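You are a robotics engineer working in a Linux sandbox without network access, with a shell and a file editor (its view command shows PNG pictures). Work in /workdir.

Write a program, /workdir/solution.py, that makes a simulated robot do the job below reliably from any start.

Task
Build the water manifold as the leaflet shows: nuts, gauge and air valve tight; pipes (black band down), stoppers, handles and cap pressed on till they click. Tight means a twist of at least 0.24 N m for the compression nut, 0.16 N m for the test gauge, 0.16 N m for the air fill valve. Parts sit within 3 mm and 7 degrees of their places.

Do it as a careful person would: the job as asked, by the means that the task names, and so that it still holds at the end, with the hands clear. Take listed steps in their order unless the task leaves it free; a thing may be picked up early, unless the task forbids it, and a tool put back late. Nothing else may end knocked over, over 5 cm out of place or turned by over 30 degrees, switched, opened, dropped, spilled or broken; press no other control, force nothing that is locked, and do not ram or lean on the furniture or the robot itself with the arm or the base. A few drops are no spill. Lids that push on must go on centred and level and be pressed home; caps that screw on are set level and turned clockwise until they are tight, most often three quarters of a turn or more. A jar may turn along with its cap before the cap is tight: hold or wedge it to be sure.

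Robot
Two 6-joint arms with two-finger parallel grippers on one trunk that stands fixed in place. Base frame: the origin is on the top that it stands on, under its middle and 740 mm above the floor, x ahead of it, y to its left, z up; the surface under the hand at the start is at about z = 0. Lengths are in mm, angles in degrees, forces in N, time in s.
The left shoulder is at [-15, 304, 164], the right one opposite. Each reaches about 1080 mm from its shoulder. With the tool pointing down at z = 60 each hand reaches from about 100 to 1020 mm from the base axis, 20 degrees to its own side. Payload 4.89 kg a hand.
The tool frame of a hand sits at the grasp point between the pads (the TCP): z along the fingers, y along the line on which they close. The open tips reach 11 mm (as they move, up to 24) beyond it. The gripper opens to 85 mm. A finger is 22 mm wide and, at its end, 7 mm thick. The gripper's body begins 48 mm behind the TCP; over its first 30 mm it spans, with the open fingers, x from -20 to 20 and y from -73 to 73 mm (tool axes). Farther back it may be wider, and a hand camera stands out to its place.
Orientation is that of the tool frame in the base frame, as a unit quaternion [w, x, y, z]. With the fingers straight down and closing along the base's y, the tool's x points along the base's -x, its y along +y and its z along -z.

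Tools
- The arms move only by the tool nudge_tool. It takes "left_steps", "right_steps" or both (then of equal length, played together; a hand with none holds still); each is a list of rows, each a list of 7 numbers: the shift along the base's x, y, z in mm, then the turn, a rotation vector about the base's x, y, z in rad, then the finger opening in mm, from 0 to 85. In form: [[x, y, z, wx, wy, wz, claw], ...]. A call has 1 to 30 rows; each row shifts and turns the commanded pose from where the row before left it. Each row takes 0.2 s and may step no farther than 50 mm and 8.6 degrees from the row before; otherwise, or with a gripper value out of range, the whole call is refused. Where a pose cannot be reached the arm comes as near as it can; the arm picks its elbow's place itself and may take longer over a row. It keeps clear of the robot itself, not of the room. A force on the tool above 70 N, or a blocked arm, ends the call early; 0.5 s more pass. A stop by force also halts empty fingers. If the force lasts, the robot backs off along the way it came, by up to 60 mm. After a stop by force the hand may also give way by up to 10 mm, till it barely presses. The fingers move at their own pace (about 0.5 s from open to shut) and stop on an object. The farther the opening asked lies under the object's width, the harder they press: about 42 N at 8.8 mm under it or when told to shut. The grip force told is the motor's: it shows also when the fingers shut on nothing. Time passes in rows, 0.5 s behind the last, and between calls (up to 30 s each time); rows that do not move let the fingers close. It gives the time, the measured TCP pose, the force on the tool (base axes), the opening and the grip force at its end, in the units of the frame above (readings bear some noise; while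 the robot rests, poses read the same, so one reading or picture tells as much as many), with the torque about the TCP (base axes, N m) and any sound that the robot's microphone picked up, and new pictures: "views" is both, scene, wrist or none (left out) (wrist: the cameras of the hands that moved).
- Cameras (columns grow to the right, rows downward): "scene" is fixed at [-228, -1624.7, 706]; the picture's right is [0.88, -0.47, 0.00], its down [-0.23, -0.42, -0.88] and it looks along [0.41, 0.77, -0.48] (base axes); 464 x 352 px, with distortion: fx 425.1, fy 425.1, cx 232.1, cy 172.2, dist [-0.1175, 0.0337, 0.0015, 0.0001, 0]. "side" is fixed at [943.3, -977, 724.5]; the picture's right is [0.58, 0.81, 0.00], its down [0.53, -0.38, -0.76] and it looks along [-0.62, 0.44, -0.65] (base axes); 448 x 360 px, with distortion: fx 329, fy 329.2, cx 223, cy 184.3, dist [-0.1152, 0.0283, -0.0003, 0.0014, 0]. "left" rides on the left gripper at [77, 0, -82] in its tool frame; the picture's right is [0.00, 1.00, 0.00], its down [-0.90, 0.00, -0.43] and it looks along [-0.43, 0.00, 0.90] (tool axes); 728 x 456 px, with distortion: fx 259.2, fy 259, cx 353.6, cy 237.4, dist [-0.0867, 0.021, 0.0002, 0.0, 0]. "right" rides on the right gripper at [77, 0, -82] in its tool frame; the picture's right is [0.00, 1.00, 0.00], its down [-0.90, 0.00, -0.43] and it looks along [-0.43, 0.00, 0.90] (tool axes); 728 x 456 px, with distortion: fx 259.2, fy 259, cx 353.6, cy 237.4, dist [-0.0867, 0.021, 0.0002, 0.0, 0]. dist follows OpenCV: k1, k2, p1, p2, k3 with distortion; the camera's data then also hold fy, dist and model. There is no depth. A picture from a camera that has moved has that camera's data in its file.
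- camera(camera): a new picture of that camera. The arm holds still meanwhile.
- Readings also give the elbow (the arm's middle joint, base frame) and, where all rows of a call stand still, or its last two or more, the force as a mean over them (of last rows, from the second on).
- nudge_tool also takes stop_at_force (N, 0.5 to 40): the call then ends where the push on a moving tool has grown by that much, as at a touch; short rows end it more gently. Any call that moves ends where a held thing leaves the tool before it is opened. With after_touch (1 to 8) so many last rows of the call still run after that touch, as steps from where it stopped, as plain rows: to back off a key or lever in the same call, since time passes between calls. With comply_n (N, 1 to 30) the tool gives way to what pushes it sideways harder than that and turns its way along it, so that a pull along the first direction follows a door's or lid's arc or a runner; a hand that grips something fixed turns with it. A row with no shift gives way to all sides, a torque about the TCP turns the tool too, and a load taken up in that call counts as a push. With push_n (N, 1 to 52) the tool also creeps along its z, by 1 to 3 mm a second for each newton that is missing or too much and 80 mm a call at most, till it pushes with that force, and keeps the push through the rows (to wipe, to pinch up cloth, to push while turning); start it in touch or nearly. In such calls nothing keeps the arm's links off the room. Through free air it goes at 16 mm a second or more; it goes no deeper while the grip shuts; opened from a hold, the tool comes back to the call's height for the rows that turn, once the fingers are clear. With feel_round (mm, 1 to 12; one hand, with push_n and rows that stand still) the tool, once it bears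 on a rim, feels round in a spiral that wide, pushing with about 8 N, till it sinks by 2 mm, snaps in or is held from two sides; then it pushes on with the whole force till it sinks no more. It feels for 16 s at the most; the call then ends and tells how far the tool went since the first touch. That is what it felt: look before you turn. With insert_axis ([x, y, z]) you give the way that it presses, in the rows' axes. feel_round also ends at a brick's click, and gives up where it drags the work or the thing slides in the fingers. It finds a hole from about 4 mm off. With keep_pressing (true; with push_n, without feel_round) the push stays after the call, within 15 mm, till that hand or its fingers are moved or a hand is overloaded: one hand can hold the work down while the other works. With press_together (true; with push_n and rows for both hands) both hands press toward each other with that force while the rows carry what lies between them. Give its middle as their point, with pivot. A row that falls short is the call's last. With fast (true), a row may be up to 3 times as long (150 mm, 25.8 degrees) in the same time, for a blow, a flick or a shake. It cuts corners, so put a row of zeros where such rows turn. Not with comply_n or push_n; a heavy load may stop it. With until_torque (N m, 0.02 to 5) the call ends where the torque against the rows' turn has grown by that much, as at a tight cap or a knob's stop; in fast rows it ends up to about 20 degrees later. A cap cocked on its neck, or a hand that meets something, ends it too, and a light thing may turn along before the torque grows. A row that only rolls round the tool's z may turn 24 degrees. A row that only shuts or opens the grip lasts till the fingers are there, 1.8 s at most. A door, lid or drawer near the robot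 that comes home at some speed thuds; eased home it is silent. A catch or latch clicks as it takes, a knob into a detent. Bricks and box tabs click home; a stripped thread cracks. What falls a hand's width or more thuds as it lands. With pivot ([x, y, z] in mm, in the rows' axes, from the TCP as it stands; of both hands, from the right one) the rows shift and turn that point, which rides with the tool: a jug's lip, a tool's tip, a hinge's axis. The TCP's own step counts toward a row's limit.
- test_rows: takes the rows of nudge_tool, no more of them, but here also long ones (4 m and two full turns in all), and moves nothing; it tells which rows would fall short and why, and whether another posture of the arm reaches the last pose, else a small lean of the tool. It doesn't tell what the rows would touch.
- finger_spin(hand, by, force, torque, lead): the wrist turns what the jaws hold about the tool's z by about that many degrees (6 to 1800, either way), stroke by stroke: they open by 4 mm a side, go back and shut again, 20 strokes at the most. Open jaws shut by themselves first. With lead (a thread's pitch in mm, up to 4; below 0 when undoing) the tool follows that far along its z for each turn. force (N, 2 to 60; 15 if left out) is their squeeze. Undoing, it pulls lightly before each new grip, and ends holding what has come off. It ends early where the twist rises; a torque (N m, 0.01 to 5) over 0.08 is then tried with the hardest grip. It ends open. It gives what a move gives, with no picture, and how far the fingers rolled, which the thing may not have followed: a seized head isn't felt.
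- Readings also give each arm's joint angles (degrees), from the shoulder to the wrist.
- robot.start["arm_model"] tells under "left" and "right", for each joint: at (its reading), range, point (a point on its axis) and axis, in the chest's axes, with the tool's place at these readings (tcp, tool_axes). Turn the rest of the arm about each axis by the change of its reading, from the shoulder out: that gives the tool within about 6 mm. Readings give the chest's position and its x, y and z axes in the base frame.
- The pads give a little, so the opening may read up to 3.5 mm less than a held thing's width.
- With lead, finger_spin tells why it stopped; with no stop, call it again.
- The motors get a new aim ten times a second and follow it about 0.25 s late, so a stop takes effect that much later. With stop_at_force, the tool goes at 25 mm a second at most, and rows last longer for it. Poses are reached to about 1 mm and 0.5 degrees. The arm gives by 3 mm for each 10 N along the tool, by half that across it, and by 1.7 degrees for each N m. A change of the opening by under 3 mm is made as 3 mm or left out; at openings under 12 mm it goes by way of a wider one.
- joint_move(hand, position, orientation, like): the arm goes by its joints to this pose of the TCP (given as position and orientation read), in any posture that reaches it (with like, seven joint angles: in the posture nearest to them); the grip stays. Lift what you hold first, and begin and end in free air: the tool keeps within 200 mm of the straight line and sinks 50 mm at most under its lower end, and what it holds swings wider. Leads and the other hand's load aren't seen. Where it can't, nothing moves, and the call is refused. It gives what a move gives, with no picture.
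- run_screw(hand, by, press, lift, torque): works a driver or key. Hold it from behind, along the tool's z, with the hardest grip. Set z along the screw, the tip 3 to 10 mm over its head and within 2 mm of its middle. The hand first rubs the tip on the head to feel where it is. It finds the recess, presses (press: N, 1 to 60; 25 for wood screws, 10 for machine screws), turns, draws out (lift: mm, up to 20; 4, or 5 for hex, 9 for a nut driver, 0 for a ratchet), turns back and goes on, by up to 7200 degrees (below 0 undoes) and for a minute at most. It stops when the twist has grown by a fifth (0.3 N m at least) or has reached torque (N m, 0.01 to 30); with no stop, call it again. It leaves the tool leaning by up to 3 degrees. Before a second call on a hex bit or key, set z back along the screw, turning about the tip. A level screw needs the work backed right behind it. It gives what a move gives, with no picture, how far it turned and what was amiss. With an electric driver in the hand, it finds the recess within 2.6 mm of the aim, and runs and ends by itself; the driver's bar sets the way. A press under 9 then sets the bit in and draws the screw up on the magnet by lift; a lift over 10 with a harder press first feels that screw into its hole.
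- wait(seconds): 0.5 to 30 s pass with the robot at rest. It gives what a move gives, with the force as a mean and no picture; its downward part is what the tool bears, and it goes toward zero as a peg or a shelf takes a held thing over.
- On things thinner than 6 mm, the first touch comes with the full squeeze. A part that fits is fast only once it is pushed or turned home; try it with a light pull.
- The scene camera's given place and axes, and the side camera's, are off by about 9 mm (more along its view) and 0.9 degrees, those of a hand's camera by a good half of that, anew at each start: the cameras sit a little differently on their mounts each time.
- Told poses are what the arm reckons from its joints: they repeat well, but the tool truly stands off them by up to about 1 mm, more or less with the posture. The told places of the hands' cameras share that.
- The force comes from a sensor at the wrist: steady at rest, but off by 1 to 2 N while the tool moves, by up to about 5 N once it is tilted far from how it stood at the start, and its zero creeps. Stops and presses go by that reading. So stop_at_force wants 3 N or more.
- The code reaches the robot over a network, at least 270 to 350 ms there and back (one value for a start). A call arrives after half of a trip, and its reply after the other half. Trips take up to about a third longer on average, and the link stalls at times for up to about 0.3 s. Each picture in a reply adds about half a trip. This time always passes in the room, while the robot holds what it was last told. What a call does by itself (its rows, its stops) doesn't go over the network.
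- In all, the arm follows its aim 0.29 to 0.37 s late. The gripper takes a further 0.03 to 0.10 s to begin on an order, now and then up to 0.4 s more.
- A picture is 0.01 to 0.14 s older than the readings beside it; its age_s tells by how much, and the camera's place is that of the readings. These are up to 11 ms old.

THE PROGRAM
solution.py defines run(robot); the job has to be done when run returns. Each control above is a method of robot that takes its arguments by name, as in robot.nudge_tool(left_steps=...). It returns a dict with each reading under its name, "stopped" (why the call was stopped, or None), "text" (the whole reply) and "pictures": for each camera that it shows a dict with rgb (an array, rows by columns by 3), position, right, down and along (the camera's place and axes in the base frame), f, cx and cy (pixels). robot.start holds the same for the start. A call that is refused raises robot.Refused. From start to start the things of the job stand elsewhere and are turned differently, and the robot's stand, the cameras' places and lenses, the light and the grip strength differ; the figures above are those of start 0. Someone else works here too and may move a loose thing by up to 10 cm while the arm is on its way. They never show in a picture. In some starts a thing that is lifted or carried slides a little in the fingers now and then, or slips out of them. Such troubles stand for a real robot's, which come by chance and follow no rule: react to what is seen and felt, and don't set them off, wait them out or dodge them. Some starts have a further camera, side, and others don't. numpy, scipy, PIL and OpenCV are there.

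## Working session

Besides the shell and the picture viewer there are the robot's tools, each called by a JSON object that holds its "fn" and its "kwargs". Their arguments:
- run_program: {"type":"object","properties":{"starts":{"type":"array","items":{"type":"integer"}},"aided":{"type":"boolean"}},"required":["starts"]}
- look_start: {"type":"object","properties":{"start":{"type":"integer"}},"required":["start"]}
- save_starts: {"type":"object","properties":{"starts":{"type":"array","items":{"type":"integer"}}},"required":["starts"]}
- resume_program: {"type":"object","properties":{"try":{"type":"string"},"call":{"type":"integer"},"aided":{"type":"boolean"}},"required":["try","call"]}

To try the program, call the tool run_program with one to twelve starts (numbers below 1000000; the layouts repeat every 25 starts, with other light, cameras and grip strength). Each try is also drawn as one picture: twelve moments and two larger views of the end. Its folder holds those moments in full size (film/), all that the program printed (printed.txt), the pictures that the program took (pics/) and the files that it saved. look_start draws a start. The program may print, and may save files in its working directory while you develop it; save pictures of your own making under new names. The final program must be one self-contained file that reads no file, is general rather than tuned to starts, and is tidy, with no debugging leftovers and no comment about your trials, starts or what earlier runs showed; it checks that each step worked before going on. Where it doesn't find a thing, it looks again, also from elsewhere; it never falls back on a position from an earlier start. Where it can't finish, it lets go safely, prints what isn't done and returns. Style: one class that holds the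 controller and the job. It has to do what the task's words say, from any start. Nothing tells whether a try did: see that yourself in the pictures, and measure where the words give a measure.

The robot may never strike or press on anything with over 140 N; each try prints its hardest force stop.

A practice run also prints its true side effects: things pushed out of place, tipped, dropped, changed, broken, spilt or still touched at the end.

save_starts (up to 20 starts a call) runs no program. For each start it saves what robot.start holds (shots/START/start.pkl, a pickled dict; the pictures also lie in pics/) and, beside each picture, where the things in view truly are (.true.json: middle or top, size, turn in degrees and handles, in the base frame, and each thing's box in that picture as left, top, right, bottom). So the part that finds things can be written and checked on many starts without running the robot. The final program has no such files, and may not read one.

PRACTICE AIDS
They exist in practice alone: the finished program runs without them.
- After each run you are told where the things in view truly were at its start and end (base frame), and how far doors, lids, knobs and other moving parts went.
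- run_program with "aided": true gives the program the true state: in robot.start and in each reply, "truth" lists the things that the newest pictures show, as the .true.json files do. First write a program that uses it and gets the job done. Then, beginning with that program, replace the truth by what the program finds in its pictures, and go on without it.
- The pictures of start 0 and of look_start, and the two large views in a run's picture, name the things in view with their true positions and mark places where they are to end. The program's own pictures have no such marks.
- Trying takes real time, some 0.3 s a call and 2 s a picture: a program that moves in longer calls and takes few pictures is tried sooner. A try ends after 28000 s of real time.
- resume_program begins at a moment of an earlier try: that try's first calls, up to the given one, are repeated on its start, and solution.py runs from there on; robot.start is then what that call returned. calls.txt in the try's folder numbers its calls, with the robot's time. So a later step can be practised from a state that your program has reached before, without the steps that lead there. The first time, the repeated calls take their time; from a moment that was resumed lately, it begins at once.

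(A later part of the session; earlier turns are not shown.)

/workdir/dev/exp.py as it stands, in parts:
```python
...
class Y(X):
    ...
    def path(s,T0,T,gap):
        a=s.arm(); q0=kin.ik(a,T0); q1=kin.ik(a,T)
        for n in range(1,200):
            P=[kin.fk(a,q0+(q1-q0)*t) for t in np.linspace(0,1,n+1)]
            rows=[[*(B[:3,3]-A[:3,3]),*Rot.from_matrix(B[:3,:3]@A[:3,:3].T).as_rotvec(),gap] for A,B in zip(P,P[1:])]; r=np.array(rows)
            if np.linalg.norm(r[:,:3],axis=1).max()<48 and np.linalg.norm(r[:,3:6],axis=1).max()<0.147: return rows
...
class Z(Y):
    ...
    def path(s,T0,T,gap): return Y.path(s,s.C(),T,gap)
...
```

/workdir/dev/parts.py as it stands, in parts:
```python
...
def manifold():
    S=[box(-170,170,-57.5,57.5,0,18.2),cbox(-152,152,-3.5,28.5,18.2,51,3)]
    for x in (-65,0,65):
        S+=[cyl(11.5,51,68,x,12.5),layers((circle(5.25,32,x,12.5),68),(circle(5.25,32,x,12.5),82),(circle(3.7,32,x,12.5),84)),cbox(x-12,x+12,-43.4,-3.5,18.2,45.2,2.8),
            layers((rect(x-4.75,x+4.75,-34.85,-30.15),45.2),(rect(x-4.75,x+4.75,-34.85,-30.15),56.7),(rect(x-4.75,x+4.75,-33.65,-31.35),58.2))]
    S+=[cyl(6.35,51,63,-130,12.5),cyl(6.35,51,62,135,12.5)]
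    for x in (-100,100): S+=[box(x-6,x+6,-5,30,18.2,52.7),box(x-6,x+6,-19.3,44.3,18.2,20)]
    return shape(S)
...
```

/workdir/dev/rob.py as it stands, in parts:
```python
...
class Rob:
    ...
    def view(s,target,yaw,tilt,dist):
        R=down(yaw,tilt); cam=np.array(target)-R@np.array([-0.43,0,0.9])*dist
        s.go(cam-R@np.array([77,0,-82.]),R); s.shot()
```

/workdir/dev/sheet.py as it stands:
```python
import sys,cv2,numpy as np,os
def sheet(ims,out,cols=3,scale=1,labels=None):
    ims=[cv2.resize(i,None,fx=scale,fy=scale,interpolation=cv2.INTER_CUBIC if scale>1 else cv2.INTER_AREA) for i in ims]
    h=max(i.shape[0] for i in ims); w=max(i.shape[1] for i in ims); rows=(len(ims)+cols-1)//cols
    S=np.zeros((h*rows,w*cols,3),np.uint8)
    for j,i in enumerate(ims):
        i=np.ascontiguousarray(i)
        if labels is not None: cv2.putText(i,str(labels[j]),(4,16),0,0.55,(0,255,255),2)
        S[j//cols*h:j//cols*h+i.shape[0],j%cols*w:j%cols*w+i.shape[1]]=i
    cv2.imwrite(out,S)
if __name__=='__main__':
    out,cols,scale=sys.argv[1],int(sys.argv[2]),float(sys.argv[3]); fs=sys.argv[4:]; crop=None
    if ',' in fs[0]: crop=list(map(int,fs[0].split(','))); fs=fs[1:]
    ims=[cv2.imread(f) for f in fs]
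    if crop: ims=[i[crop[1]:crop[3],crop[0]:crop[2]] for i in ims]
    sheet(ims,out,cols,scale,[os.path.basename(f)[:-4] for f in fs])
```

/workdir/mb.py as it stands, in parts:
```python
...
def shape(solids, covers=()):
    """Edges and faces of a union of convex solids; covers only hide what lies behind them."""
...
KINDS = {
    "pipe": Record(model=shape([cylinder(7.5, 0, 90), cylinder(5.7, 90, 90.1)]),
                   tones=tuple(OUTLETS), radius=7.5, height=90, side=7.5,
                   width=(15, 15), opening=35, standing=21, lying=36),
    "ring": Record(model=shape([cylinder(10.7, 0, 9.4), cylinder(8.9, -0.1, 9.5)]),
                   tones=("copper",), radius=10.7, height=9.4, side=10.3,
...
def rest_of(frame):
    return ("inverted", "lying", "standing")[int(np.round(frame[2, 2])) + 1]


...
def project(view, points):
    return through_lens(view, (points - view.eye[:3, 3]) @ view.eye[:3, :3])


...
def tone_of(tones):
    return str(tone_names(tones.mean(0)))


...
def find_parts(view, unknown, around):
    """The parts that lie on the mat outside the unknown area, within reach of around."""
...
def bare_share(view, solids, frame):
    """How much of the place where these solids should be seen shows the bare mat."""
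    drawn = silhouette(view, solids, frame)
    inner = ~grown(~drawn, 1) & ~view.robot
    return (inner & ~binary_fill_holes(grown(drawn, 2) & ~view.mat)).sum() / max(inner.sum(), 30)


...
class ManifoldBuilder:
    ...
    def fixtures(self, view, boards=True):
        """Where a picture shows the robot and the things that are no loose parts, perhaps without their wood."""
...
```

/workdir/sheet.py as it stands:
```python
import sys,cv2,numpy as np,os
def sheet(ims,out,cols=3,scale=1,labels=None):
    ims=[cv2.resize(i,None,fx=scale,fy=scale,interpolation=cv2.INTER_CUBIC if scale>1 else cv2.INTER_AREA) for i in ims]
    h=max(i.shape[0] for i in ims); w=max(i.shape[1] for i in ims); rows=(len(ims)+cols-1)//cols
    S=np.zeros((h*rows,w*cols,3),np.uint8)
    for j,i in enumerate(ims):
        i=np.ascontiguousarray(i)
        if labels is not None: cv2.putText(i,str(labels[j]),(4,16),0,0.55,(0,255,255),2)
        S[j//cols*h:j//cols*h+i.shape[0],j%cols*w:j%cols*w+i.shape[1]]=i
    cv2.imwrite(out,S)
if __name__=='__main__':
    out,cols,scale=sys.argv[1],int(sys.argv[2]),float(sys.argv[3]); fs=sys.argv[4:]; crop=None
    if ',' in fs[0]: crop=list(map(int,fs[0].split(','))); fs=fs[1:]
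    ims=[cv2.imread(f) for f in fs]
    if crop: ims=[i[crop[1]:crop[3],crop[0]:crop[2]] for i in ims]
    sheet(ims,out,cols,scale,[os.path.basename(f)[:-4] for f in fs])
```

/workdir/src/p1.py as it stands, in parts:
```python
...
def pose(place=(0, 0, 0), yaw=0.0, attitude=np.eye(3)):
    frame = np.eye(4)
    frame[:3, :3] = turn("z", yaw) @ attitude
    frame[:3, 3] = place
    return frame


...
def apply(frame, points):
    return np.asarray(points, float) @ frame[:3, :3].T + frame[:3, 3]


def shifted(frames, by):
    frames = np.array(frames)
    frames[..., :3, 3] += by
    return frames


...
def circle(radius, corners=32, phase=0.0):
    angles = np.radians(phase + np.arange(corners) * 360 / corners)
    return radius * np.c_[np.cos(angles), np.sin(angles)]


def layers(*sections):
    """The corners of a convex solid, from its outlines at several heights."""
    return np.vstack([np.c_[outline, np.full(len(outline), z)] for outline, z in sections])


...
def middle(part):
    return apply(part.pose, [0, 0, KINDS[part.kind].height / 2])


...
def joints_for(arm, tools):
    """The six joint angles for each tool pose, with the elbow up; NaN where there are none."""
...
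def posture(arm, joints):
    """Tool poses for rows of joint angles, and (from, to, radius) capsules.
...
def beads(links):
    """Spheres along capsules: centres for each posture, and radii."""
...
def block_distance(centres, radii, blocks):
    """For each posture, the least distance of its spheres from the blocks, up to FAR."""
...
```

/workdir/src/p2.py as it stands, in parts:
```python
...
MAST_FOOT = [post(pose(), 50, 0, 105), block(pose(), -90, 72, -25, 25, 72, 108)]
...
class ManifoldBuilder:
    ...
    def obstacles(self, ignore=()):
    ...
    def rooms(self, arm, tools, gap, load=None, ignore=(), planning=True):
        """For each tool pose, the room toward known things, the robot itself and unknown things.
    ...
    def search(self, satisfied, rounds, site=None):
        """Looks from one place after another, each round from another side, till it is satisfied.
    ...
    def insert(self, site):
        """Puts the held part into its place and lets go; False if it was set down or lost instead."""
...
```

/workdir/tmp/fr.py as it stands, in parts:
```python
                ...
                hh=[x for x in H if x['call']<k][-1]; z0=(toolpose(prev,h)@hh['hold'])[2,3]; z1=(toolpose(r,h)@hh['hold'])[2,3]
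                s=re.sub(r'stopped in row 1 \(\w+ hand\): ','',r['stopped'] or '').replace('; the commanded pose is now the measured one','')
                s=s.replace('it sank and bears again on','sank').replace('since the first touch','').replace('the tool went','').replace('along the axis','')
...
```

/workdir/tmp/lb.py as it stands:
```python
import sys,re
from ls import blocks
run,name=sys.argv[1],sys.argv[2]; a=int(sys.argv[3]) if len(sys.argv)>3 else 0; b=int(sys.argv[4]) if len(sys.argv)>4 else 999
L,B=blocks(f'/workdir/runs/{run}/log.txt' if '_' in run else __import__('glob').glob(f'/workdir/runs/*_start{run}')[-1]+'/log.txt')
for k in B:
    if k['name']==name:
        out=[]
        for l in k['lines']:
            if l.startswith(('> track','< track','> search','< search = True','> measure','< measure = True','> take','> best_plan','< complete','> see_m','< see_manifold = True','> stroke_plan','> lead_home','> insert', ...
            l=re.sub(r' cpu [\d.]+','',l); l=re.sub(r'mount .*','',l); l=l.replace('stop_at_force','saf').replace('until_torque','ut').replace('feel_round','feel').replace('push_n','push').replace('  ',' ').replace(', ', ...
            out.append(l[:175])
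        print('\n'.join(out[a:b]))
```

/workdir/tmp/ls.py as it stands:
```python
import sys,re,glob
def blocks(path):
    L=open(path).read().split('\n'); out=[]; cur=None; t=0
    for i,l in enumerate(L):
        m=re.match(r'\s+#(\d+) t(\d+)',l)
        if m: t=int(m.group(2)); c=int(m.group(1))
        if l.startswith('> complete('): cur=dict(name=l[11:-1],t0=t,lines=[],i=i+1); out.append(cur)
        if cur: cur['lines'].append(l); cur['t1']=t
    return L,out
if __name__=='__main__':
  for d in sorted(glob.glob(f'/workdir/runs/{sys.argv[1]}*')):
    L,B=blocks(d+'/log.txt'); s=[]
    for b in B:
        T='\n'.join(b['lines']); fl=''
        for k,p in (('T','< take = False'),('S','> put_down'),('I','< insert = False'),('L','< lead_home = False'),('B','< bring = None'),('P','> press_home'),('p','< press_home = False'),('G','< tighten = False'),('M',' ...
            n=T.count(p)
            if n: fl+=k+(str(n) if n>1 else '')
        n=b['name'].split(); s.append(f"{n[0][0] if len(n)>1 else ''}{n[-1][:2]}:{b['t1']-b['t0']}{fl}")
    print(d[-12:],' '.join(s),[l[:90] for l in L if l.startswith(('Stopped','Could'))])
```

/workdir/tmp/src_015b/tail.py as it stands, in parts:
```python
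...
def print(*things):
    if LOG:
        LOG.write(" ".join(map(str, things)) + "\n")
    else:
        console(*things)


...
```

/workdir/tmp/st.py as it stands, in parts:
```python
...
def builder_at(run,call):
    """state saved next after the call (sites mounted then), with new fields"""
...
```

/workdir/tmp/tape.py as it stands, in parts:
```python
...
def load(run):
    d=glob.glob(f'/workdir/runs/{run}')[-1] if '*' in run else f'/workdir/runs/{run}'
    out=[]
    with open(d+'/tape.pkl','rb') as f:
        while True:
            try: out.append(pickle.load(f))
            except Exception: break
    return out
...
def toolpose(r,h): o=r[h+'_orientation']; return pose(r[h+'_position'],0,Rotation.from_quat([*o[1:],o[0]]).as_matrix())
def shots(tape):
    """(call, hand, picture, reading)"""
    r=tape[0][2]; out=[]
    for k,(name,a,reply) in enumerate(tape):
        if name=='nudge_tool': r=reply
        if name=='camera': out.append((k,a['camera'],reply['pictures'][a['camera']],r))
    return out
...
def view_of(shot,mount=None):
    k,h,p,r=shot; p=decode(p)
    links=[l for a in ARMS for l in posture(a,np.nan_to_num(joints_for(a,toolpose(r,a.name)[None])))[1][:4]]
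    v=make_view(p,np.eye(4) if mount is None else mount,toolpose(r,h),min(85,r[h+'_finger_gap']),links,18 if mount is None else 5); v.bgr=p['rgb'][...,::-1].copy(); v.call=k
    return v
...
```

```bash
cd /workdir/tmp; cat > m12.py <<'E'
from st import *
import mb
orig=mb.fit_on_table
def spy(views,model,frame,*a):
    r=orig(views,model,frame,*a); k=[k for k,s in KINDS.items() if s.model is model]
    if norm(frame[:2,3]-[304,-834])<40: print('     fit',k,rest_of(frame),frame[:3,3].round(1),'->',r[0][:3,3].round(1),'q',round(r[1],2),'bare',round(bare_share(views[0],model.solids,r[0]),2))
    return r
mb.fit_on_table=spy
orec=mb.recognise
def rec(view,blob,unknown,corner):
    window=np.s_[corner[1]:corner[1]+blob.shape[0],corner[0]:corner[0]+blob.shape[1]]
    t=view.tone[window][blob&~view.mat[window]]
    if blob.sum()>1200: print('   blob',corner,blob.sum(),tone_of(t),t.mean(0).round(2))
    return orec(view,blob,unknown,corner)
mb.recognise=rec
run='015_start304'; ims=[]
for s in shots(load(run)):
    if s[0] in (95,97,101,367):
        b=builder_at(run,s[0]); v=view_of(s,[a for a in b.arms if a.name==s[1]][0].mount); print(s[0]); H=b.fixtures(v)
        mb.find_parts(v,H,b.manifold[:3,3])
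        x0,y0=np.clip(project(v,np.array([304,-834,22.])).astype(int)-80,0,[728-160,456-160])
        m=v.bgr.copy(); m[v.mat]=(0,200,0); m[H]=m[H]//2+np.array([100,0,100],np.uint8)
        ims.append(np.vstack([cv2.resize(i[y0:y0+160,x0:x0+160],(320,320)) for i in (v.bgr,m)]))
cv2.imwrite('a.png',np.hstack(ims))
E
OMP_NUM_THREADS=1 python3 m12.py
```

```text
95
     fit ['gauge'] lying [ 300.8 -806.2   25.9] -> [ 299.9 -806.8   25.9] q 0.28 bare 0.24
     fit ['gauge'] standing [ 316.7 -828.     0. ] -> [ 316.9 -827.3    0. ] q 0.23 bare 0.28
     fit ['gauge'] lying [ 337.4 -844.4   25.9] -> [ 340.2 -840.3   25.9] q 0.15 bare 0.23
97
   blob [207 140] 1453 white [0.16 0.16 0.5 ]
   blob [ 82 170] 3350 white [0.16 0.19 0.51]
     fit ['gauge'] standing [ 309.  -826.9    0. ] -> [ 308.5 -827.4    0. ] q 0.18 bare 0.22
     fit ['gauge'] lying [ 299.  -799.4   25.9] -> [ 300.2 -798.7   25.9] q 0.13 bare 0.2
     fit ['gauge'] lying [ 337.4 -828.9   25.9] -> [ 338.7 -827.    25.9] q 0.11 bare 0.19
101
   blob [238  46] 2701 red [ 0.92  0.11 -0.32]
   blob [137 242] 1237 black [ 0.1   0.04 -0.69]
367
   blob [459   8] 2720 red [ 0.68  0.1  -0.25]
   blob [303 198] 2792 white [0.12 0.16 0.49]
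     fit ['gauge'] lying [ 318.7 -851.5   25.9] -> [ 318.6 -851.1   25.9] q 0.26 bare 0.16
     fit ['gauge'] standing [ 292.5 -846.8    0. ] -> [ 291.2 -846.     0. ] q 0.17 bare 0.25
     fit ['gauge'] lying [ 308.3 -869.8   25.9] -> [ 308.1 -869.3   25.9] q 0.22 bare 0.14
     fit ['gauge'] lying [ 311.7 -830.    25.9] -> [ 311.5 -830.3   25.9] q 0.19 bare 0.22
```

View /workdir/tmp/a.png

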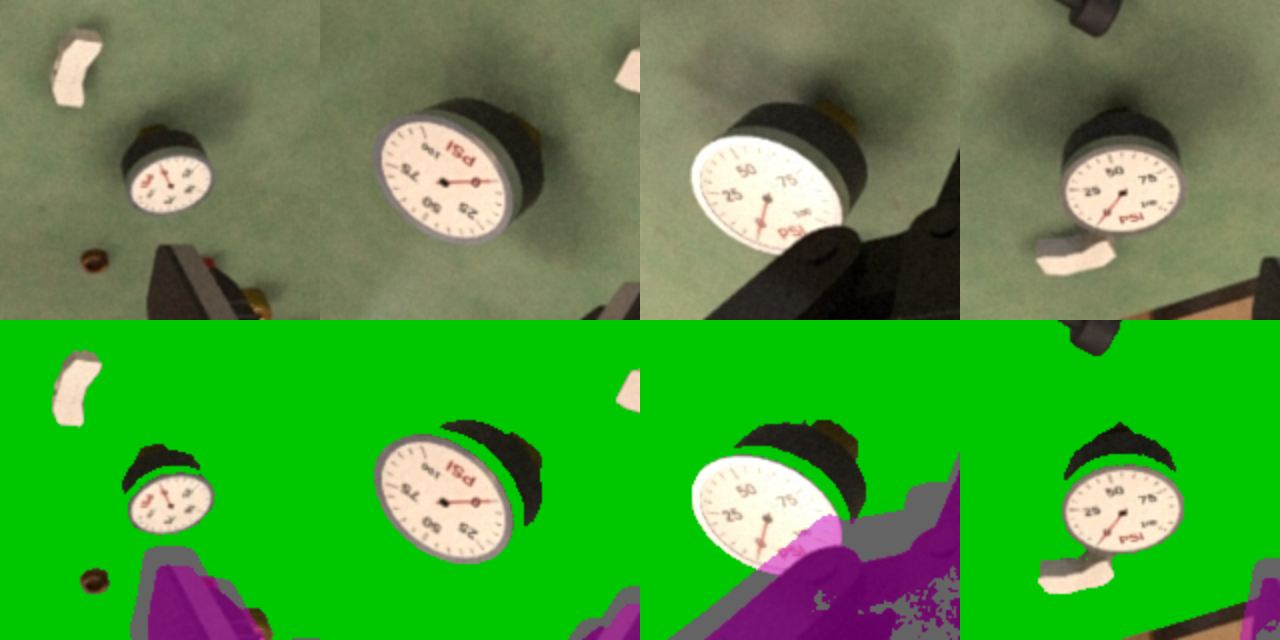

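```bash
cd /workdir/tmp; mkdir -p old; cat src_015/p1.py src_015/p2.py > old/mb.py; cat > rg.py <<'E'
import sys
sys.path.insert(0,'/workdir')
if sys.argv[1]=='old':
    sys.path.insert(0,'/workdir/tmp/old')
import mb
from st import *
C=Counter(); t0=time.process_time()
for d in sorted(glob.glob('/workdir/runs/015_*')):
    run=os.path.basename(d); S=shots(load(run))
    ks=sorted(int(re.search(r'state_(\d+)',p).group(1)) for p in glob.glob(f'{d}/state_*.pkl'))
    for s in S:
        if not 8<s[0]<min(ks[-1],420): continue
        b=builder_at(run,s[0]); arm=[a for a in b.arms if a.name==s[1]][0]
        if not arm.calibrated: continue
        v=view_of(s,arm.mount); H=b.fixtures(v)
        held=s[3][s[1]+'_gripper_force']>5
        if held: continue
        for p in find_parts(v,H,b.manifold[:3,3]):
            near=[q for q in b.loose if norm((middle(p)-middle(q))[:2])<15]
            if not near: k='new'
            elif near[0].kind!=p.kind: k='kind'
            elif near[0].pose[:3,2]@p.pose[:3,2]<0.9: k='rest'
            else: k='hit'
            C[k]+=1
            if k!='hit': print(run[-3:],s[0],k,p.kind,p.tone,rest_of(p.pose),middle(p)[:2].round(),round(p.score,2),round(p.range),near[0].kind if near else '')
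print(mb.__file__,dict(C),round(time.process_time()-t0))
E
(OMP_NUM_THREADS=1 python3 rg.py old > rg_old.txt 2>&1 &) ; OMP_NUM_THREADS=1 python3 rg.py new > rg_new.txt 2>&1; sleep 5; tail -1 rg_old.txt rg_new.txt 2>/dev/null || (tail -n1 rg_old.txt; tail -n1 rg_new.txt); grep -v " new " rg_old.txt | head -40; echo; grep -v " new " rg_new.txt | head -40
```

```text
/workdir/tmp/old/mb.py {'hit': 1345, 'new': 62, 'rest': 8} 118
/workdir/mb.py {'hit': 1353, 'kind': 1, 'new': 62, 'rest': 12} 150
307 347 rest stopper black lying [147. 147.] 1.13 239 stopper
307 361 rest stopper black lying [157. 146.] 1.05 205 stopper
307 363 rest stopper black lying [157. 145.] 1.07 199 stopper
307 365 rest stopper black lying [157. 146.] 1.06 199 stopper
307 367 rest stopper black lying [157. 145.] 1.12 248 stopper
315 45 rest gauge white lying [ 420. -273.] 0.93 324 gauge
315 63 rest gauge white lying [ 420. -273.] 0.98 324 gauge
317 20 rest ring copper lying [ 452. -132.] 1.29 489 ring
/workdir/tmp/old/mb.py {'hit': 1345, 'new': 62, 'rest': 8} 118

300 10 kind nut brass lying [ 421. -429.] 0.95 344 valve
303 247 rest gauge white lying [396. -70.] 0.94 296 gauge
304 15 rest ring copper lying [ 196. -623.] 1.25 340 ring
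307 10 rest stopper black lying [156. 142.] 1.02 465 stopper
307 17 rest ring copper lying [ 186. -368.] 1.17 322 ring
307 347 rest stopper black lying [147. 147.] 1.17 235 stopper
307 361 rest stopper black lying [157. 146.] 1.12 204 stopper
307 363 rest stopper black lying [157. 145.] 1.13 199 stopper
307 365 rest stopper black lying [157. 146.] 1.11 199 stopper
307 367 rest stopper black lying [158. 145.] 1.16 247 stopper
313 290 rest stopper black lying [ 74. 106.] 1.03 393 stopper
323 145 rest stopper black lying [224. 165.] 1.06 387 stopper
323 243 rest stopper black lying [407. 297.] 0.98 396 stopper
/workdir/mb.py {'hit': 1353, 'kind': 1, 'new': 62, 'rest': 12} 150
```

```bash
cd /workdir/tmp; grep " new " rg_new.txt | awk '{print $1,$4,$5,$6,$7,$8,$9,$10,$11}' | column -c 200 | head -40; OMP_NUM_THREADS=1 timeout 500 python3 st.py
```

```text
0 229 blue pipe [ 262. -609.   27.] [142, 282, 343] hits 111111111 false 010000000 (array([ 261.1, -608.5,   26.9]), array([-0.19, -0.98, -0.01]), np.float64(1.16), 'stray', np.False_) 1.0s
1 231 white handle [215. -20.   7.] [188, 309, 315] hits 111111100111 false 110000001113 (array([215.5, -20.1,   7. ]), array([1.  , 0.08, 0.  ]), np.float64(0.94), 'lying', False) 0.9s
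2 235 white nut [ 390. -331.   16.] [331, 347, 406] hits 1111111 false 1250220 (array([ 389.8, -330.1,   15.7]), array([0.19, 0.98, 0.  ]), np.float64(1.0), 'lying', np.False_) 1.3s
3 235 white stopper [440. 182.  19.] [324, 363, 399] hits 1111111 false 1021311 (array([439.6, 183. ,  18. ]), array([-0.61,  0.79,  0.04]), np.float64(1.05), 'stray', False) 1.2s
4 235 red handle [355.  -9.  21.] [292, 331, 343] hits 111110111 false 000000000 (array([354.8,  -8.6,  19.1]), array([ 0.33, -0.89, -0.31]), np.float64(1.04), 'stray', False) 0.6s
5 236 red pipe [370.  -8.  29.] [282, 311, 331] hits 111111111111111 false 000000000000000 (array([370.7,  -8.3,  26.9]), array([-1.  ,  0.08, -0.03]), np.float64(1.17), 'stray', np.True_) 1.0s
6 238 white stopper [451.  34.  13.] [261, 333, 334] hits 1111101 false 3252225 (array([450.2,  34.2,  11.8]), array([0.47, 0.06, 0.88]), np.float64(0.95), 'stray', False) 1.2s
7 239 white pipe [360. -14.  65.] [221, 246, 285] hits 111111010000 false 000000101000 (array([361.1, -12.7,  64.5]), array([-0.03, -0.02,  1.  ]), np.float64(0.83), 'stray', np.False_) 1.0s
8 239 blue pipe [450. 121.   7.] [336, 373, 386] hits 11111 false 00000 (array([450.5, 120.3,   7.5]), array([0.47, 0.89, 0.  ]), np.float64(1.22), 'lying', np.False_) 1.1s
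9 240 white pipe [151. -95.   7.] [290, 336, 355] hits 111111111 false 010010000 (array([150.9, -94.7,   7.5]), array([-0.98,  0.19,  0.  ]), np.float64(1.22), 'lying', np.False_) 1.0s
10 240 white stopper [ 243. -173.   34.] [312, 329, 379] hits 111110 false 447150 (array([ 243.2, -173. ,   33. ]), array([-0.02, -0.03, -1.  ]), np.float64(1.04), 'stray', False) 1.1s
11 229 red pipe [ 195. -444.    7.] [327, 340, 346] hits 111111111 false 000000000 (array([ 194.6, -444. ,    7.5]), array([-0.76,  0.65,  0.  ]), np.float64(1.24), 'lying', np.True_) 1.0s
12 236 valve [349. 119.  15.] [322, 339, 360] hits 1111111111 false 3111011122 (array([364. , 110. ,  11.7]), array([0.63, 0.78, 0.  ]), np.float64(1.03), 'lying', False) 1.3sbash: column: command not found
```

```bash
cd /workdir/tmp; python3 ls.py 015; cat > tq.py <<'E'
from tape import *
import re
for d in sorted(glob.glob(f'/workdir/runs/{sys.argv[1]}_*')):
    run=os.path.basename(d); T=load(run); C=Counter()
    for n,a,r in T[1:]:
        t=r.get('text','')
        for l in t.split('\n'):
            if not re.match(r'^(clock|left|right|chest|head)',l) : C[re.sub(r'[-\d.]+','#',l)[:90]]+=1
    print(run[-3:],len(T),{k:v for k,v in C.items() if not k.startswith(('stopped in row','heard','picture','The picture'))})
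E
python3 tq.py 015 | cut -c1-900
```

```text
015_start300 wpi:45PF3 rpi:42PF3 bpi:46PF2 wri:31F rri:27 bri:28 wnu:253 rnu:161 bnu:156 wst:33F2 rst:53SF bst:55SF2 wha:125S3F2 rha:85SNF3 bha:59SF3 va:171SF ca:37F2 ga:132F []
015_start302 wpi:32F rpi:33F bpi:33F2 wri:26 rri:24 bri:30F wnu:240 rnu:142 bnu:179F wst:29F2 rst:30F bst:26F2 wha:55SF2 rha:62SF2 bha:81S2F3 va:118F ca:31F ga:129F []
015_start303 wpi:43PF3 rpi:28F bpi:42PF3 wri:25 rri:28 bri:28 wnu:271 rnu:145 bnu:191 wst:30F2 rst:48F bst:52SF2 wha:71TF2 rha:64TSF2 bha:122S2F2 va:153SF ca:27F ga:191SF []
015_start304 wpi:27F2 rpi:30F2 bpi:43PF3 wri:73TF rri:33F bri:35F wnu:247 rnu:174F bnu:153F wst:467T16S2Fm15 ['Stopped: the white stopper could not be made fast. Not done: white stopper, red stopper, b']
015_start307 wpi:49PF3 rpi:31F2 bpi:32F2 wri:40M rri:32 bri:38F wnu:253 rnu:151 bnu:187M wst:30F2 rst:47F2 bst:74SF3 wha:82SMF2 rha:73SMF2 bha:455T18m18 ['Stopped: the blue handle could not be made fast. Not done: blue handle, valve, cap, gauge.']
015_start308 wpi:44PF3 rpi:37PF3 bpi:31F2 wri:26 rri:31F bri:26 wnu:241 rnu:262 bnu:170 wst:28F2 rst:53SF3 bst:52SMF2 wha:52SF3 rha:118SMkF2 bha:56MkF2 va:193TSF2m ca:24F ga:147MF []
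015_start313 wpi:39PF3 rpi:35F bpi:40PF3 wri:27 rri:28 bri:36RF wnu:250 rnu:154F bnu:165F wst:28F2 rst:60SF2 bst:68TSF2 wha:188S3IBF2 rha:146S2kF2 bha:113S2F va:147SF ca:30F2 ga:133F []
015_start315 wpi:155TS2F2m rpi:34F2 bpi:40PF3 wri:27 rri:30 bri:27 wnu:263 rnu:170 bnu:155 wst:39F2 rst:29F2 bst:50SF3 wha:93S2RF3 rha:178S2kF2 bha:128S2kF2 va:165SF ca:27F2 ga:139F []
015_start317 wpi:32F rpi:36F2 bpi:43PF3 wri:31F rri:27 bri:30 wnu:247 rnu:153 bnu:163 wst:33F2 rst:34NF bst:210T2S2MNF2 wha:34F2 rha:66SF bha:173TS2NkF2 va:150F ca:29F ga:152F []
015_start321 wpi:39PF3 rpi:30F2 bpi:28F wri:33F rri:27 bri:34F wnu:251 rnu:158 bnu:145 wst:29F2 rst:50SF3 bst:465T17Sm17 ['Stopped: the blue stopper could not be made fast. Not done: blue stopper, white handle, re']
015_start323 wpi:31F2 rpi:28F bpi:37PF3 wri:26 rri:27 bri:83T wnu:241 rnu:146 bnu:160 wst:31F rst:29F bst:69SF wha:35F2 rha:60SNF2 bha:60SF2 va:134F ca:30F ga:133F []
015_start324 wpi:33F rpi:26F bpi:40PF2 wri:25 rri:32F bri:27 wnu:244F rnu:151 bnu:151 wst:57SF2 rst:53SF bst:56SF2 wha:51SF2 rha:55SF2 bha:54SF va:171TSFm ca:31F ga:163TF []
300 602 {'taken': 60, 'the right tool went since the first touch: [#, #, #]': 8}
302 539 {'taken': 54, 'the right tool went since the first touch: [#, #, #]': 9}
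303 617 {'taken': 69, 'the right tool went since the first touch: [#, #, #]': 6}
304 536 {'taken': 121, 'the right tool went since the first touch: [#, #, #]': 7}
307 650 {'taken': 140, 'the right tool went since the first touch: [#, #, #]': 7, 'the right upper arm leant on something, up to # N': 6}
308 628 {'taken': 68, 'the right tool went since the first touch: [#, #, #]': 3, 'the left tool went since the first touch: [#, #, #]': 1}
313 640 {'taken': 78, 'the right tool went since the first touch: [#, #, #]': 4, 'the left tool went since the first touch: [#, #, #]': 2}
315 645 {'taken': 75, 'the right tool went since the first touch: [#, #, #]': 4, 'the left tool went since the first touch: [#, #, #]': 1}
317 640 {'taken': 91, 'the right tool went since the first touch: [#, #, #]': 6, 'the right forearm leant on something, up to # N': 4, 'hardest press of base, trunk or arm so far: # N': 203, 'the left tool went since the first touch: [#, #, #]': 4}
321 523 {'taken': 119, 'the right tool went since the first touch: [#, #, #]': 3}
323 547 {'taken': 62, 'the right tool went since the first touch: [#, #, #]': 7}
324 587 {'taken': 68, 'the right tool went since the first touch: [#, #, #]': 7}
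```

```bash
cd /workdir/tmp; cat > tl.py <<'E'
from tape import *
import re
for run in sys.argv[1:]:
    T=load(run)
    b=None
    for k,(n,a,r) in enumerate(T):
        for l in r.get('text','').split('\n'):
            if 'leant' in l: print(run[-3:],k,l,r['right_position'],r['right_joint angles'],r['right_elbow'],len(a.get('right_steps',[])),r['stopped'] and r['stopped'][:60])
    print([l for l in T[-1][2].get('text','').split('\n') if 'hardest' in l])
E
python3 tl.py 015_start307 015_start317; grep " new " rg_new.txt | awk '{printf "%s %s %s %s%s%s %s | ", $1,$4,$6,$7,$8,$9,$10}'; echo; grep -c " new " rg_old.txt
```

```text
307 72 the right upper arm leant on something, up to 17 N [280.5, -478.1, 86.6] [-38.9, -27.5, 0.0, 149.1, 114.6, 99.7, -53.3] [-87.9, -291.0, 540.9] 12 None
307 92 the right upper arm leant on something, up to 6 N [230.3, -549.8, 87.0] [-66.0, -29.2, 0.0, 148.8, 109.0, 97.5, 144.5] [-17.8, -228.0, 535.1] 30 None
307 403 the right upper arm leant on something, up to 10 N [268.6, -429.5, 84.8] [-26.5, -20.9, 0.0, 145.0, 105.2, 101.7, -31.4] [-73.0, -346.0, 560.9] 21 None
307 409 the right upper arm leant on something, up to 8 N [230.5, 35.6, 73.7] [43.4, 12.1, 0.0, 120.1, 121.9, 70.7, 61.8] [120.0, -354.0, 580.0] 17 None
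307 431 the right upper arm leant on something, up to 10 N [544.3, -515.9, 283.5] [-26.0, 0.8, 0.0, 97.7, 94.7, 91.9, -130.2] [68.0, -416.0, 589.1] 30 None
307 439 the right upper arm leant on something, up to 6 N [232.0, 30.4, 70.4] [51.9, 10.0, 0.0, 123.9, 135.0, 88.0, 111.7] [100.1, -357.0, 583.0] 26 None
[]
317 402 the right forearm leant on something, up to 45 N [141.6, 114.0, 31.5] [50.9, 21.3, 0.0, 127.1, 150.1, 54.9, -87.5] [151.9, -295.9, 559.8] 11 None
317 403 the right forearm leant on something, up to 46 N [164.0, 88.1, 74.6] [46.6, 13.3, 0.0, 126.9, 138.0, 54.8, -94.0] [122.1, -344.1, 577.8] 2 None
317 416 the right forearm leant on something, up to 41 N [143.1, 113.9, 31.8] [50.8, 21.3, 0.0, 126.7, 149.3, 55.0, 91.4] [152.1, -296.2, 560.0] 11 None
317 417 the right forearm leant on something, up to 41 N [165.6, 88.0, 74.2] [46.5, 13.4, 0.0, 127.0, 138.3, 55.0, 87.0] [122.1, -344.0, 577.9] 2 None
['hardest press of base, trunk or arm so far: 46 N']
300 stopper lying [208.-861.] 1.28 | 300 gauge lying [356.-873.] 0.95 | 300 stopper lying [212.-860.] 1.29 | 300 handle lying [210.-860.] 1.08 | 300 handle lying [209.-860.] 1.05 | 302 handle lying [416.-159.] 1.19 | 302 handle lying [416.-159.] 1.2 | 303 stopper lying [131.113.]1.24 182 | 303 handle lying [354.-293.] 1.24 | 303 handle lying [354.-293.] 1.15 | 303 handle lying [354.-293.] 1.12 | 303 handle lying [354.-293.] 1.04 | 303 handle lying [354.-293.] 1.14 | 304 ring standing [200.-949.] 1.33 | 304 ring standing [199.-950.] 1.31 | 304 ring standing [200.-951.] 1.26 | 304 ring standing [200.-950.] 1.33 | 307 stopper lying [231.33.]1.2 182 | 307 handle lying [231.36.]1.14 183 | 308 stopper lying [129.96.]1.29 184 | 308 stopper lying [132.95.]1.23 186 | 313 stopper lying [539.-268.] 1.17 | 313 stopper lying [520.-268.]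 1.27 | 313 handle inverted [531.-269.] 1.23 | 313 handle inverted [531.-269.] 1.19 | 313 handle inverted [532.-269.] 1.2 | 313 handle standing [531.-270.] 1.1 | 313 handle inverted [531.-270.] 1.21 | 313 handle inverted [539.-271.] 1.07 | 315 gauge lying [437.-280.] 0.97 | 315 pipe standing [389.-50.]1.29 197 | 315 pipe standing [391.-51.]1.17 198 | 315 pipe standing [390.-50.]1.2 191 | 315 pipe standing [390.-51.]1.31 198 | 315 pipe standing [391.-51.]1.25 197 | 315 pipe standing [391.-50.]1.17 187 | 315 stopper lying [175.-43.]1.26 178 | 317 stopper lying [223.338.]1.28 277 | 317 stopper lying [131.121.]1.26 180 | 317 stopper lying [131.121.]1.26 178 | 317 stopper lying [132.120.]1.12 200 | 317 stopper lying [131.121.]1.23 199 | 317 stopper lying [132.120.]1.29 200 | 317 stopper lying [132.121.]1.23 182 | 317 stopper lying [132.121.]1.24 179 | 321 stopper lying [140.132.]1.21 188 | 323 ring standing [268.-511.] 1.2 | 323 ring standing [269.-511.] 1.32 | 323 ring standing [269.-511.] 1.4 | 323 ring standing [269.-511.] 1.37 | 323 ring standing [269.-511.] 1.43 | 323 ring standing [368.-507.] 1.37 | 323 ring standing [368.-506.] 1.37 | 323 ring standing [369.-506.] 1.41 | 323 ring standing [368.-506.] 1.37 | 323 ring standing [369.-506.] 1.42 | 323 stopper lying [132.125.]1.29 183 | 323 handle lying [131.127.]1.23 186 | 324 stopper lying [132.96.]1.15 187 | 324 stopper lying [130.97.]1.16 187 | 324 stopper lying [130.92.]1.22 185 | 324 handle lying [131.95.]1.15 189 | 
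62
```

```bash
cd /workdir/tmp; cat > m13.py <<'E'
from st import *
run='015_start317'; T=load(run)
for c in (402,416):
    b=builder_at(run,c); arm=b.arms[0]
    tool=toolpose(T[c][2],'right'); print(c,T[c][2]['right_joint angles'],T[c][2]['text'].split('\n')[-4:])
    start=toolpose(T[c-1][2],'right'); aim=shifted(start,np.array(T[c][1]['right_steps'])[:,:3].sum(0)); print('aim',aim[:3,3].round(1),'at',tool[:3,3])
    for t in (tool,aim):
        J=joints_for(arm,t[None]); links=posture(arm,J)[1]
        print(J.round(1),b.rooms(arm,t[None],34,ignore=b.loose).round(1))
        for i,l in enumerate(links):
            d=[(block_distance(*beads([l]),[k])[0].round(1),k.frame[:3,3].round()) for k in b.obstacles(b.loose)+MAST_FOOT]; d.sort(key=lambda x:x[0])
            if d[0][0]<30: print('  link',i,l[0].round(),l[1].round(),l[2],d[:3])
print([(s.name,apply(b.manifold,s.part.pose[:3,3]).round()) for s in b.sites if s.part and s.kind in('stopper','pipe')])
E
OMP_NUM_THREADS=1 python3 m13.py; python3 lb.py 317 "blue stopper" 28 75; grep -n "leant\|forearm" ../runs/015_start317/*.txt | head -5; ls ../runs/015_start317 | head -20
```

```text
402 [50.9, 21.3, 0.0, 127.1, 150.1, 54.9, -87.5] ['the right forearm leant on something, up to 45 N', 'chest position: [-0.1, 0.0, 164.1]', 'chest axes: [[1.0, 0.0, 0.0005], [0.0, 1.0, -0.0001], [-0.0005, 0.0001, 1.0]]', 'hardest press of base, trunk or arm so far: 45 N']
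aim [139.8 112.5  28.3] at [141.6 114.   31.5]
[[ 51.   21.3 127.  150.1  55.  -87.5]] [[ 12.  62. 180.]]
  link 3 [[ 157. -300.  560.]] [[ 287. -140.  227.]] 57 [(np.float64(12.0), array([ 292., -154.,  113.])), (np.float64(12.4), array([291., -89., 157.])), (np.float64(24.7), array([291., -89., 113.]))]
  link 4 [[ 298. -150.  227.]] [[183. -56. 227.]] 46 [(np.float64(19.7), array([291., -89., 157.])), (np.float64(22.6), array([ 292., -154.,  113.])), (np.float64(30.0), array([279., -89.,  10.]))]
[[ 51.   21.6 127.1 149.9  54.9 -87.6]] [[  9.7  62.  176. ]]
  link 3 [[ 158. -298.  559.]] [[ 287. -140.  224.]] 57 [(np.float64(9.7), array([ 292., -154.,  113.])), (np.float64(10.7), array([291., -89., 157.])), (np.float64(22.8), array([291., -89., 113.]))]
  link 4 [[ 298. -150.  224.]] [[182. -56. 224.]] 46 [(np.float64(17.9), array([291., -89., 157.])), (np.float64(20.4), array([ 292., -154.,  113.])), (np.float64(30.0), array([279., -89.,  10.]))]
416 [50.8, 21.3, 0.0, 126.7, 149.3, 55.0, 91.4] ['the right forearm leant on something, up to 41 N', 'chest position: [0.0, 0.0, 164.1]', 'chest axes: [[1.0, 0.0, 0.0004], [0.0, 1.0, -0.0001], [-0.0004, 0.0001, 1.0]]', 'hardest press of base, trunk or arm so far: 46 N']
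aim [142.1 112.7  28. ] at [143.1 113.9  31.8]
[[ 50.8  21.3 126.7 149.2  55.   91.4]] [[ 12.8  62.  180. ]]
  link 3 [[ 157. -300.  560.]] [[ 289. -139.  228.]] 57 [(np.float64(12.8), array([291., -89., 157.])), (np.float64(13.4), array([ 292., -154.,  113.])), (np.float64(25.2), array([291., -89., 113.]))]
  link 4 [[ 300. -149.  228.]] [[185. -55. 228.]] 46 [(np.float64(19.9), array([291., -89., 157.])), (np.float64(24.0), array([ 292., -154.,  113.])), (np.float64(30.0), array([279., -89.,  10.]))]
[[ 50.8  21.7 126.9 149.5  54.9  91.3]] [[  9.6  62.  179.5]]
  link 3 [[ 159. -298.  559.]] [[ 289. -140.  224.]] 57 [(np.float64(9.8), array([ 292., -154.,  113.])), (np.float64(10.5), array([291., -89., 157.])), (np.float64(22.7), array([291., -89., 113.]))]
  link 4 [[ 300. -149.  224.]] [[185. -55. 224.]] 46 [(np.float64(17.1), array([291., -89., 157.])), (np.float64(20.5), array([ 292., -154.,  113.])), (np.float64(29.8), array([291., -89., 113.]))]
  link 5 [[169. -75. 224.]] [[248.  22. 226.]] 46 [(np.float64(29.9), array([291., -24., 157.])), (np.float64(30.0), array([279., -89.,  10.])), (np.float64(30.0), array([291., -89.,  26.]))]
  link 6 [[259.  13. 246.]] [[217.  48. 169.]] 46 [(np.float64(28.7), array([291., -24., 157.])), (np.float64(30.0), array([279., -89.,  10.])), (np.float64(30.0), array([291., -89.,  26.]))]
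[('white pipe', array([291., -89.,  68.])), ('red pipe', array([291., -24.,  68.])), ('blue pipe', array([ 292., -154.,   68.])), ('white stopper', array([291., -89., 144.])), ('red stopper', array([291., -24., 144.]))]
 measured black stopper lying [222.9 338.7] dir -94 r100 s0.95 EX
  #390 t983 r 1r g28 [223.6 339.9 76.8] y86 t2 27.6 F [-0.5 0.1 -0.8] Tz 0.0
  #391 t984 r 1r g28 [222.5 342.6 76.3] y86 t2 27.6 F [0.8 -0.1 -1.0] Tz -0.01
  #392 t987 r 10r g28 saf=8 [222.3 339.6 26.4] y86 t2 27.6 F [-0.4 -0.4 -0.7] Tz -0.01
  #393 t989 r 1r g0 [222.3 339.5 26.4] y86 t2 20.8 F [-0.5 -0.4 -0.5] Tz -0.01
  #394 t990 r 2r g0 [222.2 339.2 52.0] y86 t2 20.8 F [-0.5 -0.3 -2.3] Tz -0.01
> put_down([119.7 128.7 10.1 y50.0])
  #395 t993 r 7r g0 [129.1 119.9 71.3] y-220 t2 20.8 F [-0.4 0.1 -0.8] Tz -0.01
  #396 t994 r 1r g0 [128.6 119.8 36.2] y-220 t2 20.8 F [0.0 -0.6 -0.8] Tz 0.01
  #397 t997 r 6r g0 saf=3.5 [128.9 119.8 26.5] y-220 t2 20.8 F [-0.9 -0.9 -0.3] Tz 0.02 STOP stopped in row 6 (right hand): the force on the tool changed by as much as was ask
  #398 t998 r 2r g28 [129.4 120.5 70.8] y-220 t2 28.8 F [0.0 0.3 -1.0] Tz -0.02
< best_plan = plan right direct=True cost=8.2 w=(20 21.5) black stopper lying [130. 120.] dir -40 r300 s1.30 tool [139.6 111.9 28.2] y-220 t-35
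  #399 t1002 r 5r g28 [165.7 90.3 77.4] y-220 t-35 28.8 F [-1.3 0.5 -0.5] Tz -0.06
  #400 picture
 measured black stopper lying [130.6 120.8] dir -41 r181 s1.16
  #401 t1004 r 1r g28 [161.4 93.6 69.3] y-221 t-35 28.8 F [-1.6 0.3 -0.1] Tz -0.07
  #402 t1008 r 11r g28 saf=8 [141.6 114.0 31.5] y-221 t-35 28.8 F [-1.6 0.0 0.1] Tz -0.1
  #403 t1009 r 2r g28 [164.0 88.1 74.6] y-220 t-35 28.8 F [-0.9 1.0 -0.6] Tz -0.01
  #404 picture
< take = False
> examine(blue stopper [131. 121. 10.])
  #405 t1015 r 20r g85 [147.9 120.8 134.7] y-0 t-15 85.2 F [-0.5 0.3 -1.8] Tz -0.04
  #406 picture
  #407 t1020 r 16r g85 [122.1 135.9 134.8] y-240 t-15 85.2 F [-1.1 -0.2 -0.2] Tz -0.07
  #408 picture
  #409 t1025 r 16r g85 [96.3 62.0 115.7] y-120 t10 85.2 F [-0.6 -0.3 -0.5] Tz -0.01
  #410 picture
< examine = True
 examined black stopper lying [131.8 120.4] dir -41 r100 s0.99 EX
< best_plan = plan right direct=True cost=11.2 w=(20 21.5) black stopper lying [131.8 120.4] dir -41 r100 s0.99 EX tool [141.3 112.1 28.2] y-41 t35
  #411 t1036 r 30r g28 [147.8 83.0 125.3] y10 t18 28.0 F [-1.4 0.1 -0.6] Tz -0.06
  #412 t1039 r 10r g28 [166.8 89.3 77.4] y-41 t35 28.0 F [-1.5 0.8 0.8] Tz -0.03
  #413 picture
 measured black stopper lying [131.8 120.6] dir -41 r100 s0.99 EX
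  #414 t1041 r 1r g28 [162.6 93.5 68.9] y-41 t35 28.0 F [-1.6 0.9 0.0] Tz -0.04
  #415 t1043 r 1r g28 [163.9 94.0 69.0] y-40 t35 28.0 F [-1.7 1.0 0.2] Tz -0.05
  #416 t1046 r 11r g28 saf=8 [143.1 113.9 31.8] y-40 t35 28.0 F [-1.5 -0.5 -0.5] Tz -0.13
  #417 t1048 r 2r g28 [165.6 88.0 74.2] y-41 t35 28.0 F [-1.9 0.2 -0.9] Tz -0.1
  #418 picture
< take = False
> examine(blue stopper [132. 121. 10.])
  #419 t1052 r 9r g85 [148.8 121.5 134.8] y-0 t-15 85.2 F [-0.7 0.1 -0.4] Tz -0.03
  #420 picture
  #421 t1057 r 16r g85 [123.2 135.8 134.9] y-240 t-15 85.2 F [-0.4 0.5 -0.6] Tz -0.03
  #422 picture
  #423 t1062 r 16r g85 [97.3 62.1 115.9] y-120 t10 85.2 F [-0.9 -0.7 -1.4] Tz -0.02
  #424 picture
calls.txt
end.pkl
film
film.png
log.txt
pics
printed.txt
solution.py
state_105.pkl
state_118.pkl
state_131.pkl
state_243.pkl
state_288.pkl
state_339.pkl
state_353.pkl
state_368.pkl
state_451.pkl
state_465.pkl
state_490.pkl
state_54.pkl
```

```bash
cd /workdir/tmp; cat > fa.py <<'E'
from st import *
free=[];hits=[]
for d in sorted(glob.glob('/workdir/runs/01[0-9]_*')):
    run=os.path.basename(d)
    if not os.path.exists(d+'/tape.pkl') or not glob.glob(d+'/state_*.pkl'): continue
    try: T=load(run); b0=builder_at(run,10**6)
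    except Exception as e: print(run,e); continue
    ks=sorted(int(re.search(r'state_(\d+)',p).group(1)) for p in glob.glob(f'{d}/state_*.pkl')); last=T[0][2]; cur=None
    for k,(n,a,r) in enumerate(T):
        if n!='nudge_tool': continue
        kk=[x for x in ks if x<=k]
        if not kk: last=r; continue
        if cur!=kk[-1]:
            cur=kk[-1]; b=builder_at(run,k); P=[]
            for s in b.sites:
                if s.part and s.kind in('pipe','stopper'):
                    P.append(apply(b.manifold@s.part.pose,layers((circle(KINDS[s.kind].radius,12),KINDS[s.kind].height))))
            P=np.vstack(P) if P else None
        h='right' if 'right_steps' in a else 'left'; arm=[x for x in b.arms if x.name==h][0]
        lean=[l for l in r['text'].split('\n') if 'leant' in l]
        if P is not None:
            t=toolpose(last,h); tools=[t]
            if not r['stopped'] and 'pivot' not in a and not lean:
                for row in a[h+'_steps']:
                    t=pose(t[:3,3]+row[:3],0,Rotation.from_rotvec(row[3:6]).as_matrix()@t[:3,:3]); tools.append(t)
            tools=np.array(tools[1:]+[toolpose(r,h)]); J=joints_for(arm,tools); ok=~np.isnan(J).any(1)
            if ok.any():
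                L=posture(arm,J[ok])[1]; A,B,_=L[3]; al=(B-A)/norm(B-A,axis=1,keepdims=True); lat=L[0][1]-L[0][0]; lat/=norm(lat,axis=1,keepdims=True); no=np.cross(lat,al)*arm.mirror[1]
                D=P[None]-B[:,None]; Q=np.stack([(D*x[:,None]).sum(-1) for x in (al,lat,no)],-1).reshape(-1,3); Q=Q[norm(Q,axis=1)<120]
                if any('forearm' in l for l in lean): hits.append((run,k,lean,Q)); print(run,k,lean,len(a[h+'_steps']),Q[np.argsort(norm(Q,axis=1))[:1]].round())
                elif not lean: free.append(Q)
        last=r
pickle.dump((np.vstack(free),hits),open('fa.pkl','wb')); print(len(np.vstack(free)))
E
OMP_NUM_THREADS=1 python3 fa.py; cat > fa2.py <<'E'
import pickle,numpy as np,cv2
F,H=pickle.load(open('fa.pkl','rb')); ims=[]
for lo,hi in((-120,-45),(-45,-20),(-20,5),(5,30),(30,60),(60,120)):
    im=np.full((480,480,3),255,np.uint8); cv2.circle(im,(240,240),114,(0,160,0),1); cv2.circle(im,(240,240),140,(200,200,200),1)
    for Q,c,r in [(F,(200,100,0),1)]+[(h[3],(0,0,255),2) for h in H if len(h[3])]:
        for q in Q[(Q[:,1]>=lo)&(Q[:,1]<hi)]: cv2.circle(im,(int(240+2*q[2]),int(240+2*q[0])),r,c,-1)
    cv2.putText(im,f'lateral {lo}..{hi}',(5,15),0,0.5,(0,0,0)); ims.append(im)
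cv2.imwrite('a.png',np.vstack([np.hstack(ims[:3]),np.hstack(ims[3:])]))
E
python3 fa2.py
```

```text
012_start212 512 ['the right forearm leant on something, up to 21 N'] 11 []
014_start252 440 ['the right forearm leant on something, up to 78 N'] 10 [[ -7. -16.  66.]]
014_start252 454 ['the right forearm leant on something, up to 49 N'] 11 [[ -9. -11.  54.]]
014_start252 455 ['the right forearm leant on something, up to 49 N'] 2 [[  7. -36.  90.]]
014_start252 469 ['the right forearm leant on something, up to 51 N'] 10 [[ -9. -11.  53.]]
014_start252 470 ['the right forearm leant on something, up to 53 N'] 2 [[  9. -36.  85.]]
014_start252 483 ['the right forearm leant on something, up to 51 N'] 11 [[-10. -10.  54.]]
014_start252 484 ['the right forearm leant on something, up to 48 N'] 2 [[  8. -36.  89.]]
014_start252 497 ['the right forearm leant on something, up to 28 N'] 10 [[-11. -10.  55.]]
014_start252 498 ['the right forearm leant on something, up to 26 N'] 2 [[  9. -37.  90.]]
014_start252 511 ['the right forearm leant on something, up to 48 N'] 10 [[-10. -10.  53.]]
014_start252 512 ['the right forearm leant on something, up to 48 N'] 2 [[  9. -36.  88.]]
014_start252 526 ['the right forearm leant on something, up to 41 N'] 10 [[ -9. -11.  52.]]
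014_start252 527 ['the right forearm leant on something, up to 44 N'] 2 [[  9. -36.  87.]]
014_start252 540 ['the right forearm leant on something, up to 43 N'] 11 [[-10.  -9.  53.]]
014_start252 541 ['the right forearm leant on something, up to 43 N'] 2 [[ 10. -36.  87.]]
014_start252 555 ['the right forearm leant on something, up to 27 N'] 10 [[-11. -11.  53.]]
014_start252 556 ['the right forearm leant on something, up to 29 N'] 2 [[ 10. -36.  87.]]
014_start252 569 ['the right forearm leant on something, up to 49 N'] 11 [[ -9. -10.  52.]]
014_start252 570 ['the right forearm leant on something, up to 50 N'] 2 [[  9. -36.  88.]]
014_start252 584 ['the right forearm leant on something, up to 30 N'] 10 [[-12. -11.  53.]]
014_start252 585 ['the right forearm leant on something, up to 31 N'] 2 [[  9. -36.  91.]]
014_start252 598 ['the right forearm leant on something, up to 48 N'] 11 [[ -9. -11.  51.]]
014_start252 599 ['the right forearm leant on something, up to 47 N'] 2 [[  8. -36.  89.]]
014_start252 613 ['the right forearm leant on something, up to 29 N'] 10 [[-11. -10.  53.]]
014_start252 614 ['the right forearm leant on something, up to 26 N'] 2 [[ 10. -36.  89.]]
014_start252 628 ['the right forearm leant on something, up to 41 N'] 10 [[ -9. -11.  52.]]
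014_start252 629 ['the right forearm leant on something, up to 40 N'] 2 [[  9. -36.  88.]]
014_start252 642 ['the right forearm leant on something, up to 47 N'] 10 [[ -9. -10.  52.]]
014_start252 643 ['the right forearm leant on something, up to 46 N'] 2 [[ 10. -36.  87.]]
014_start252 656 ['the right forearm leant on something, up to 27 N'] 10 [[-10. -11.  53.]]
014_start252 657 ['the right forearm leant on something, up to 30 N'] 2 [[ 10. -36.  89.]]
014_start267 380 ['the left forearm leant on something, up to 5 N'] 11 [[-75.  25.  51.]]
014_start267 381 ['the left forearm leant on something, up to 8 N'] 1 [[-75.  24.  51.]]
014_start267 382 ['the left forearm leant on something, up to 7 N'] 2 [[-73.  23.  55.]]
015_start317 402 ['the right forearm leant on something, up to 45 N'] 11 [[56. -5. 40.]]
015_start317 403 ['the right forearm leant on something, up to 46 N'] 2 [[92.  7. 74.]]
015_start317 416 ['the right forearm leant on something, up to 41 N'] 11 [[66. 23.  2.]]
015_start317 417 ['the right forearm leant on something, up to 41 N'] 2 [[92.  8. 73.]]
44622
```

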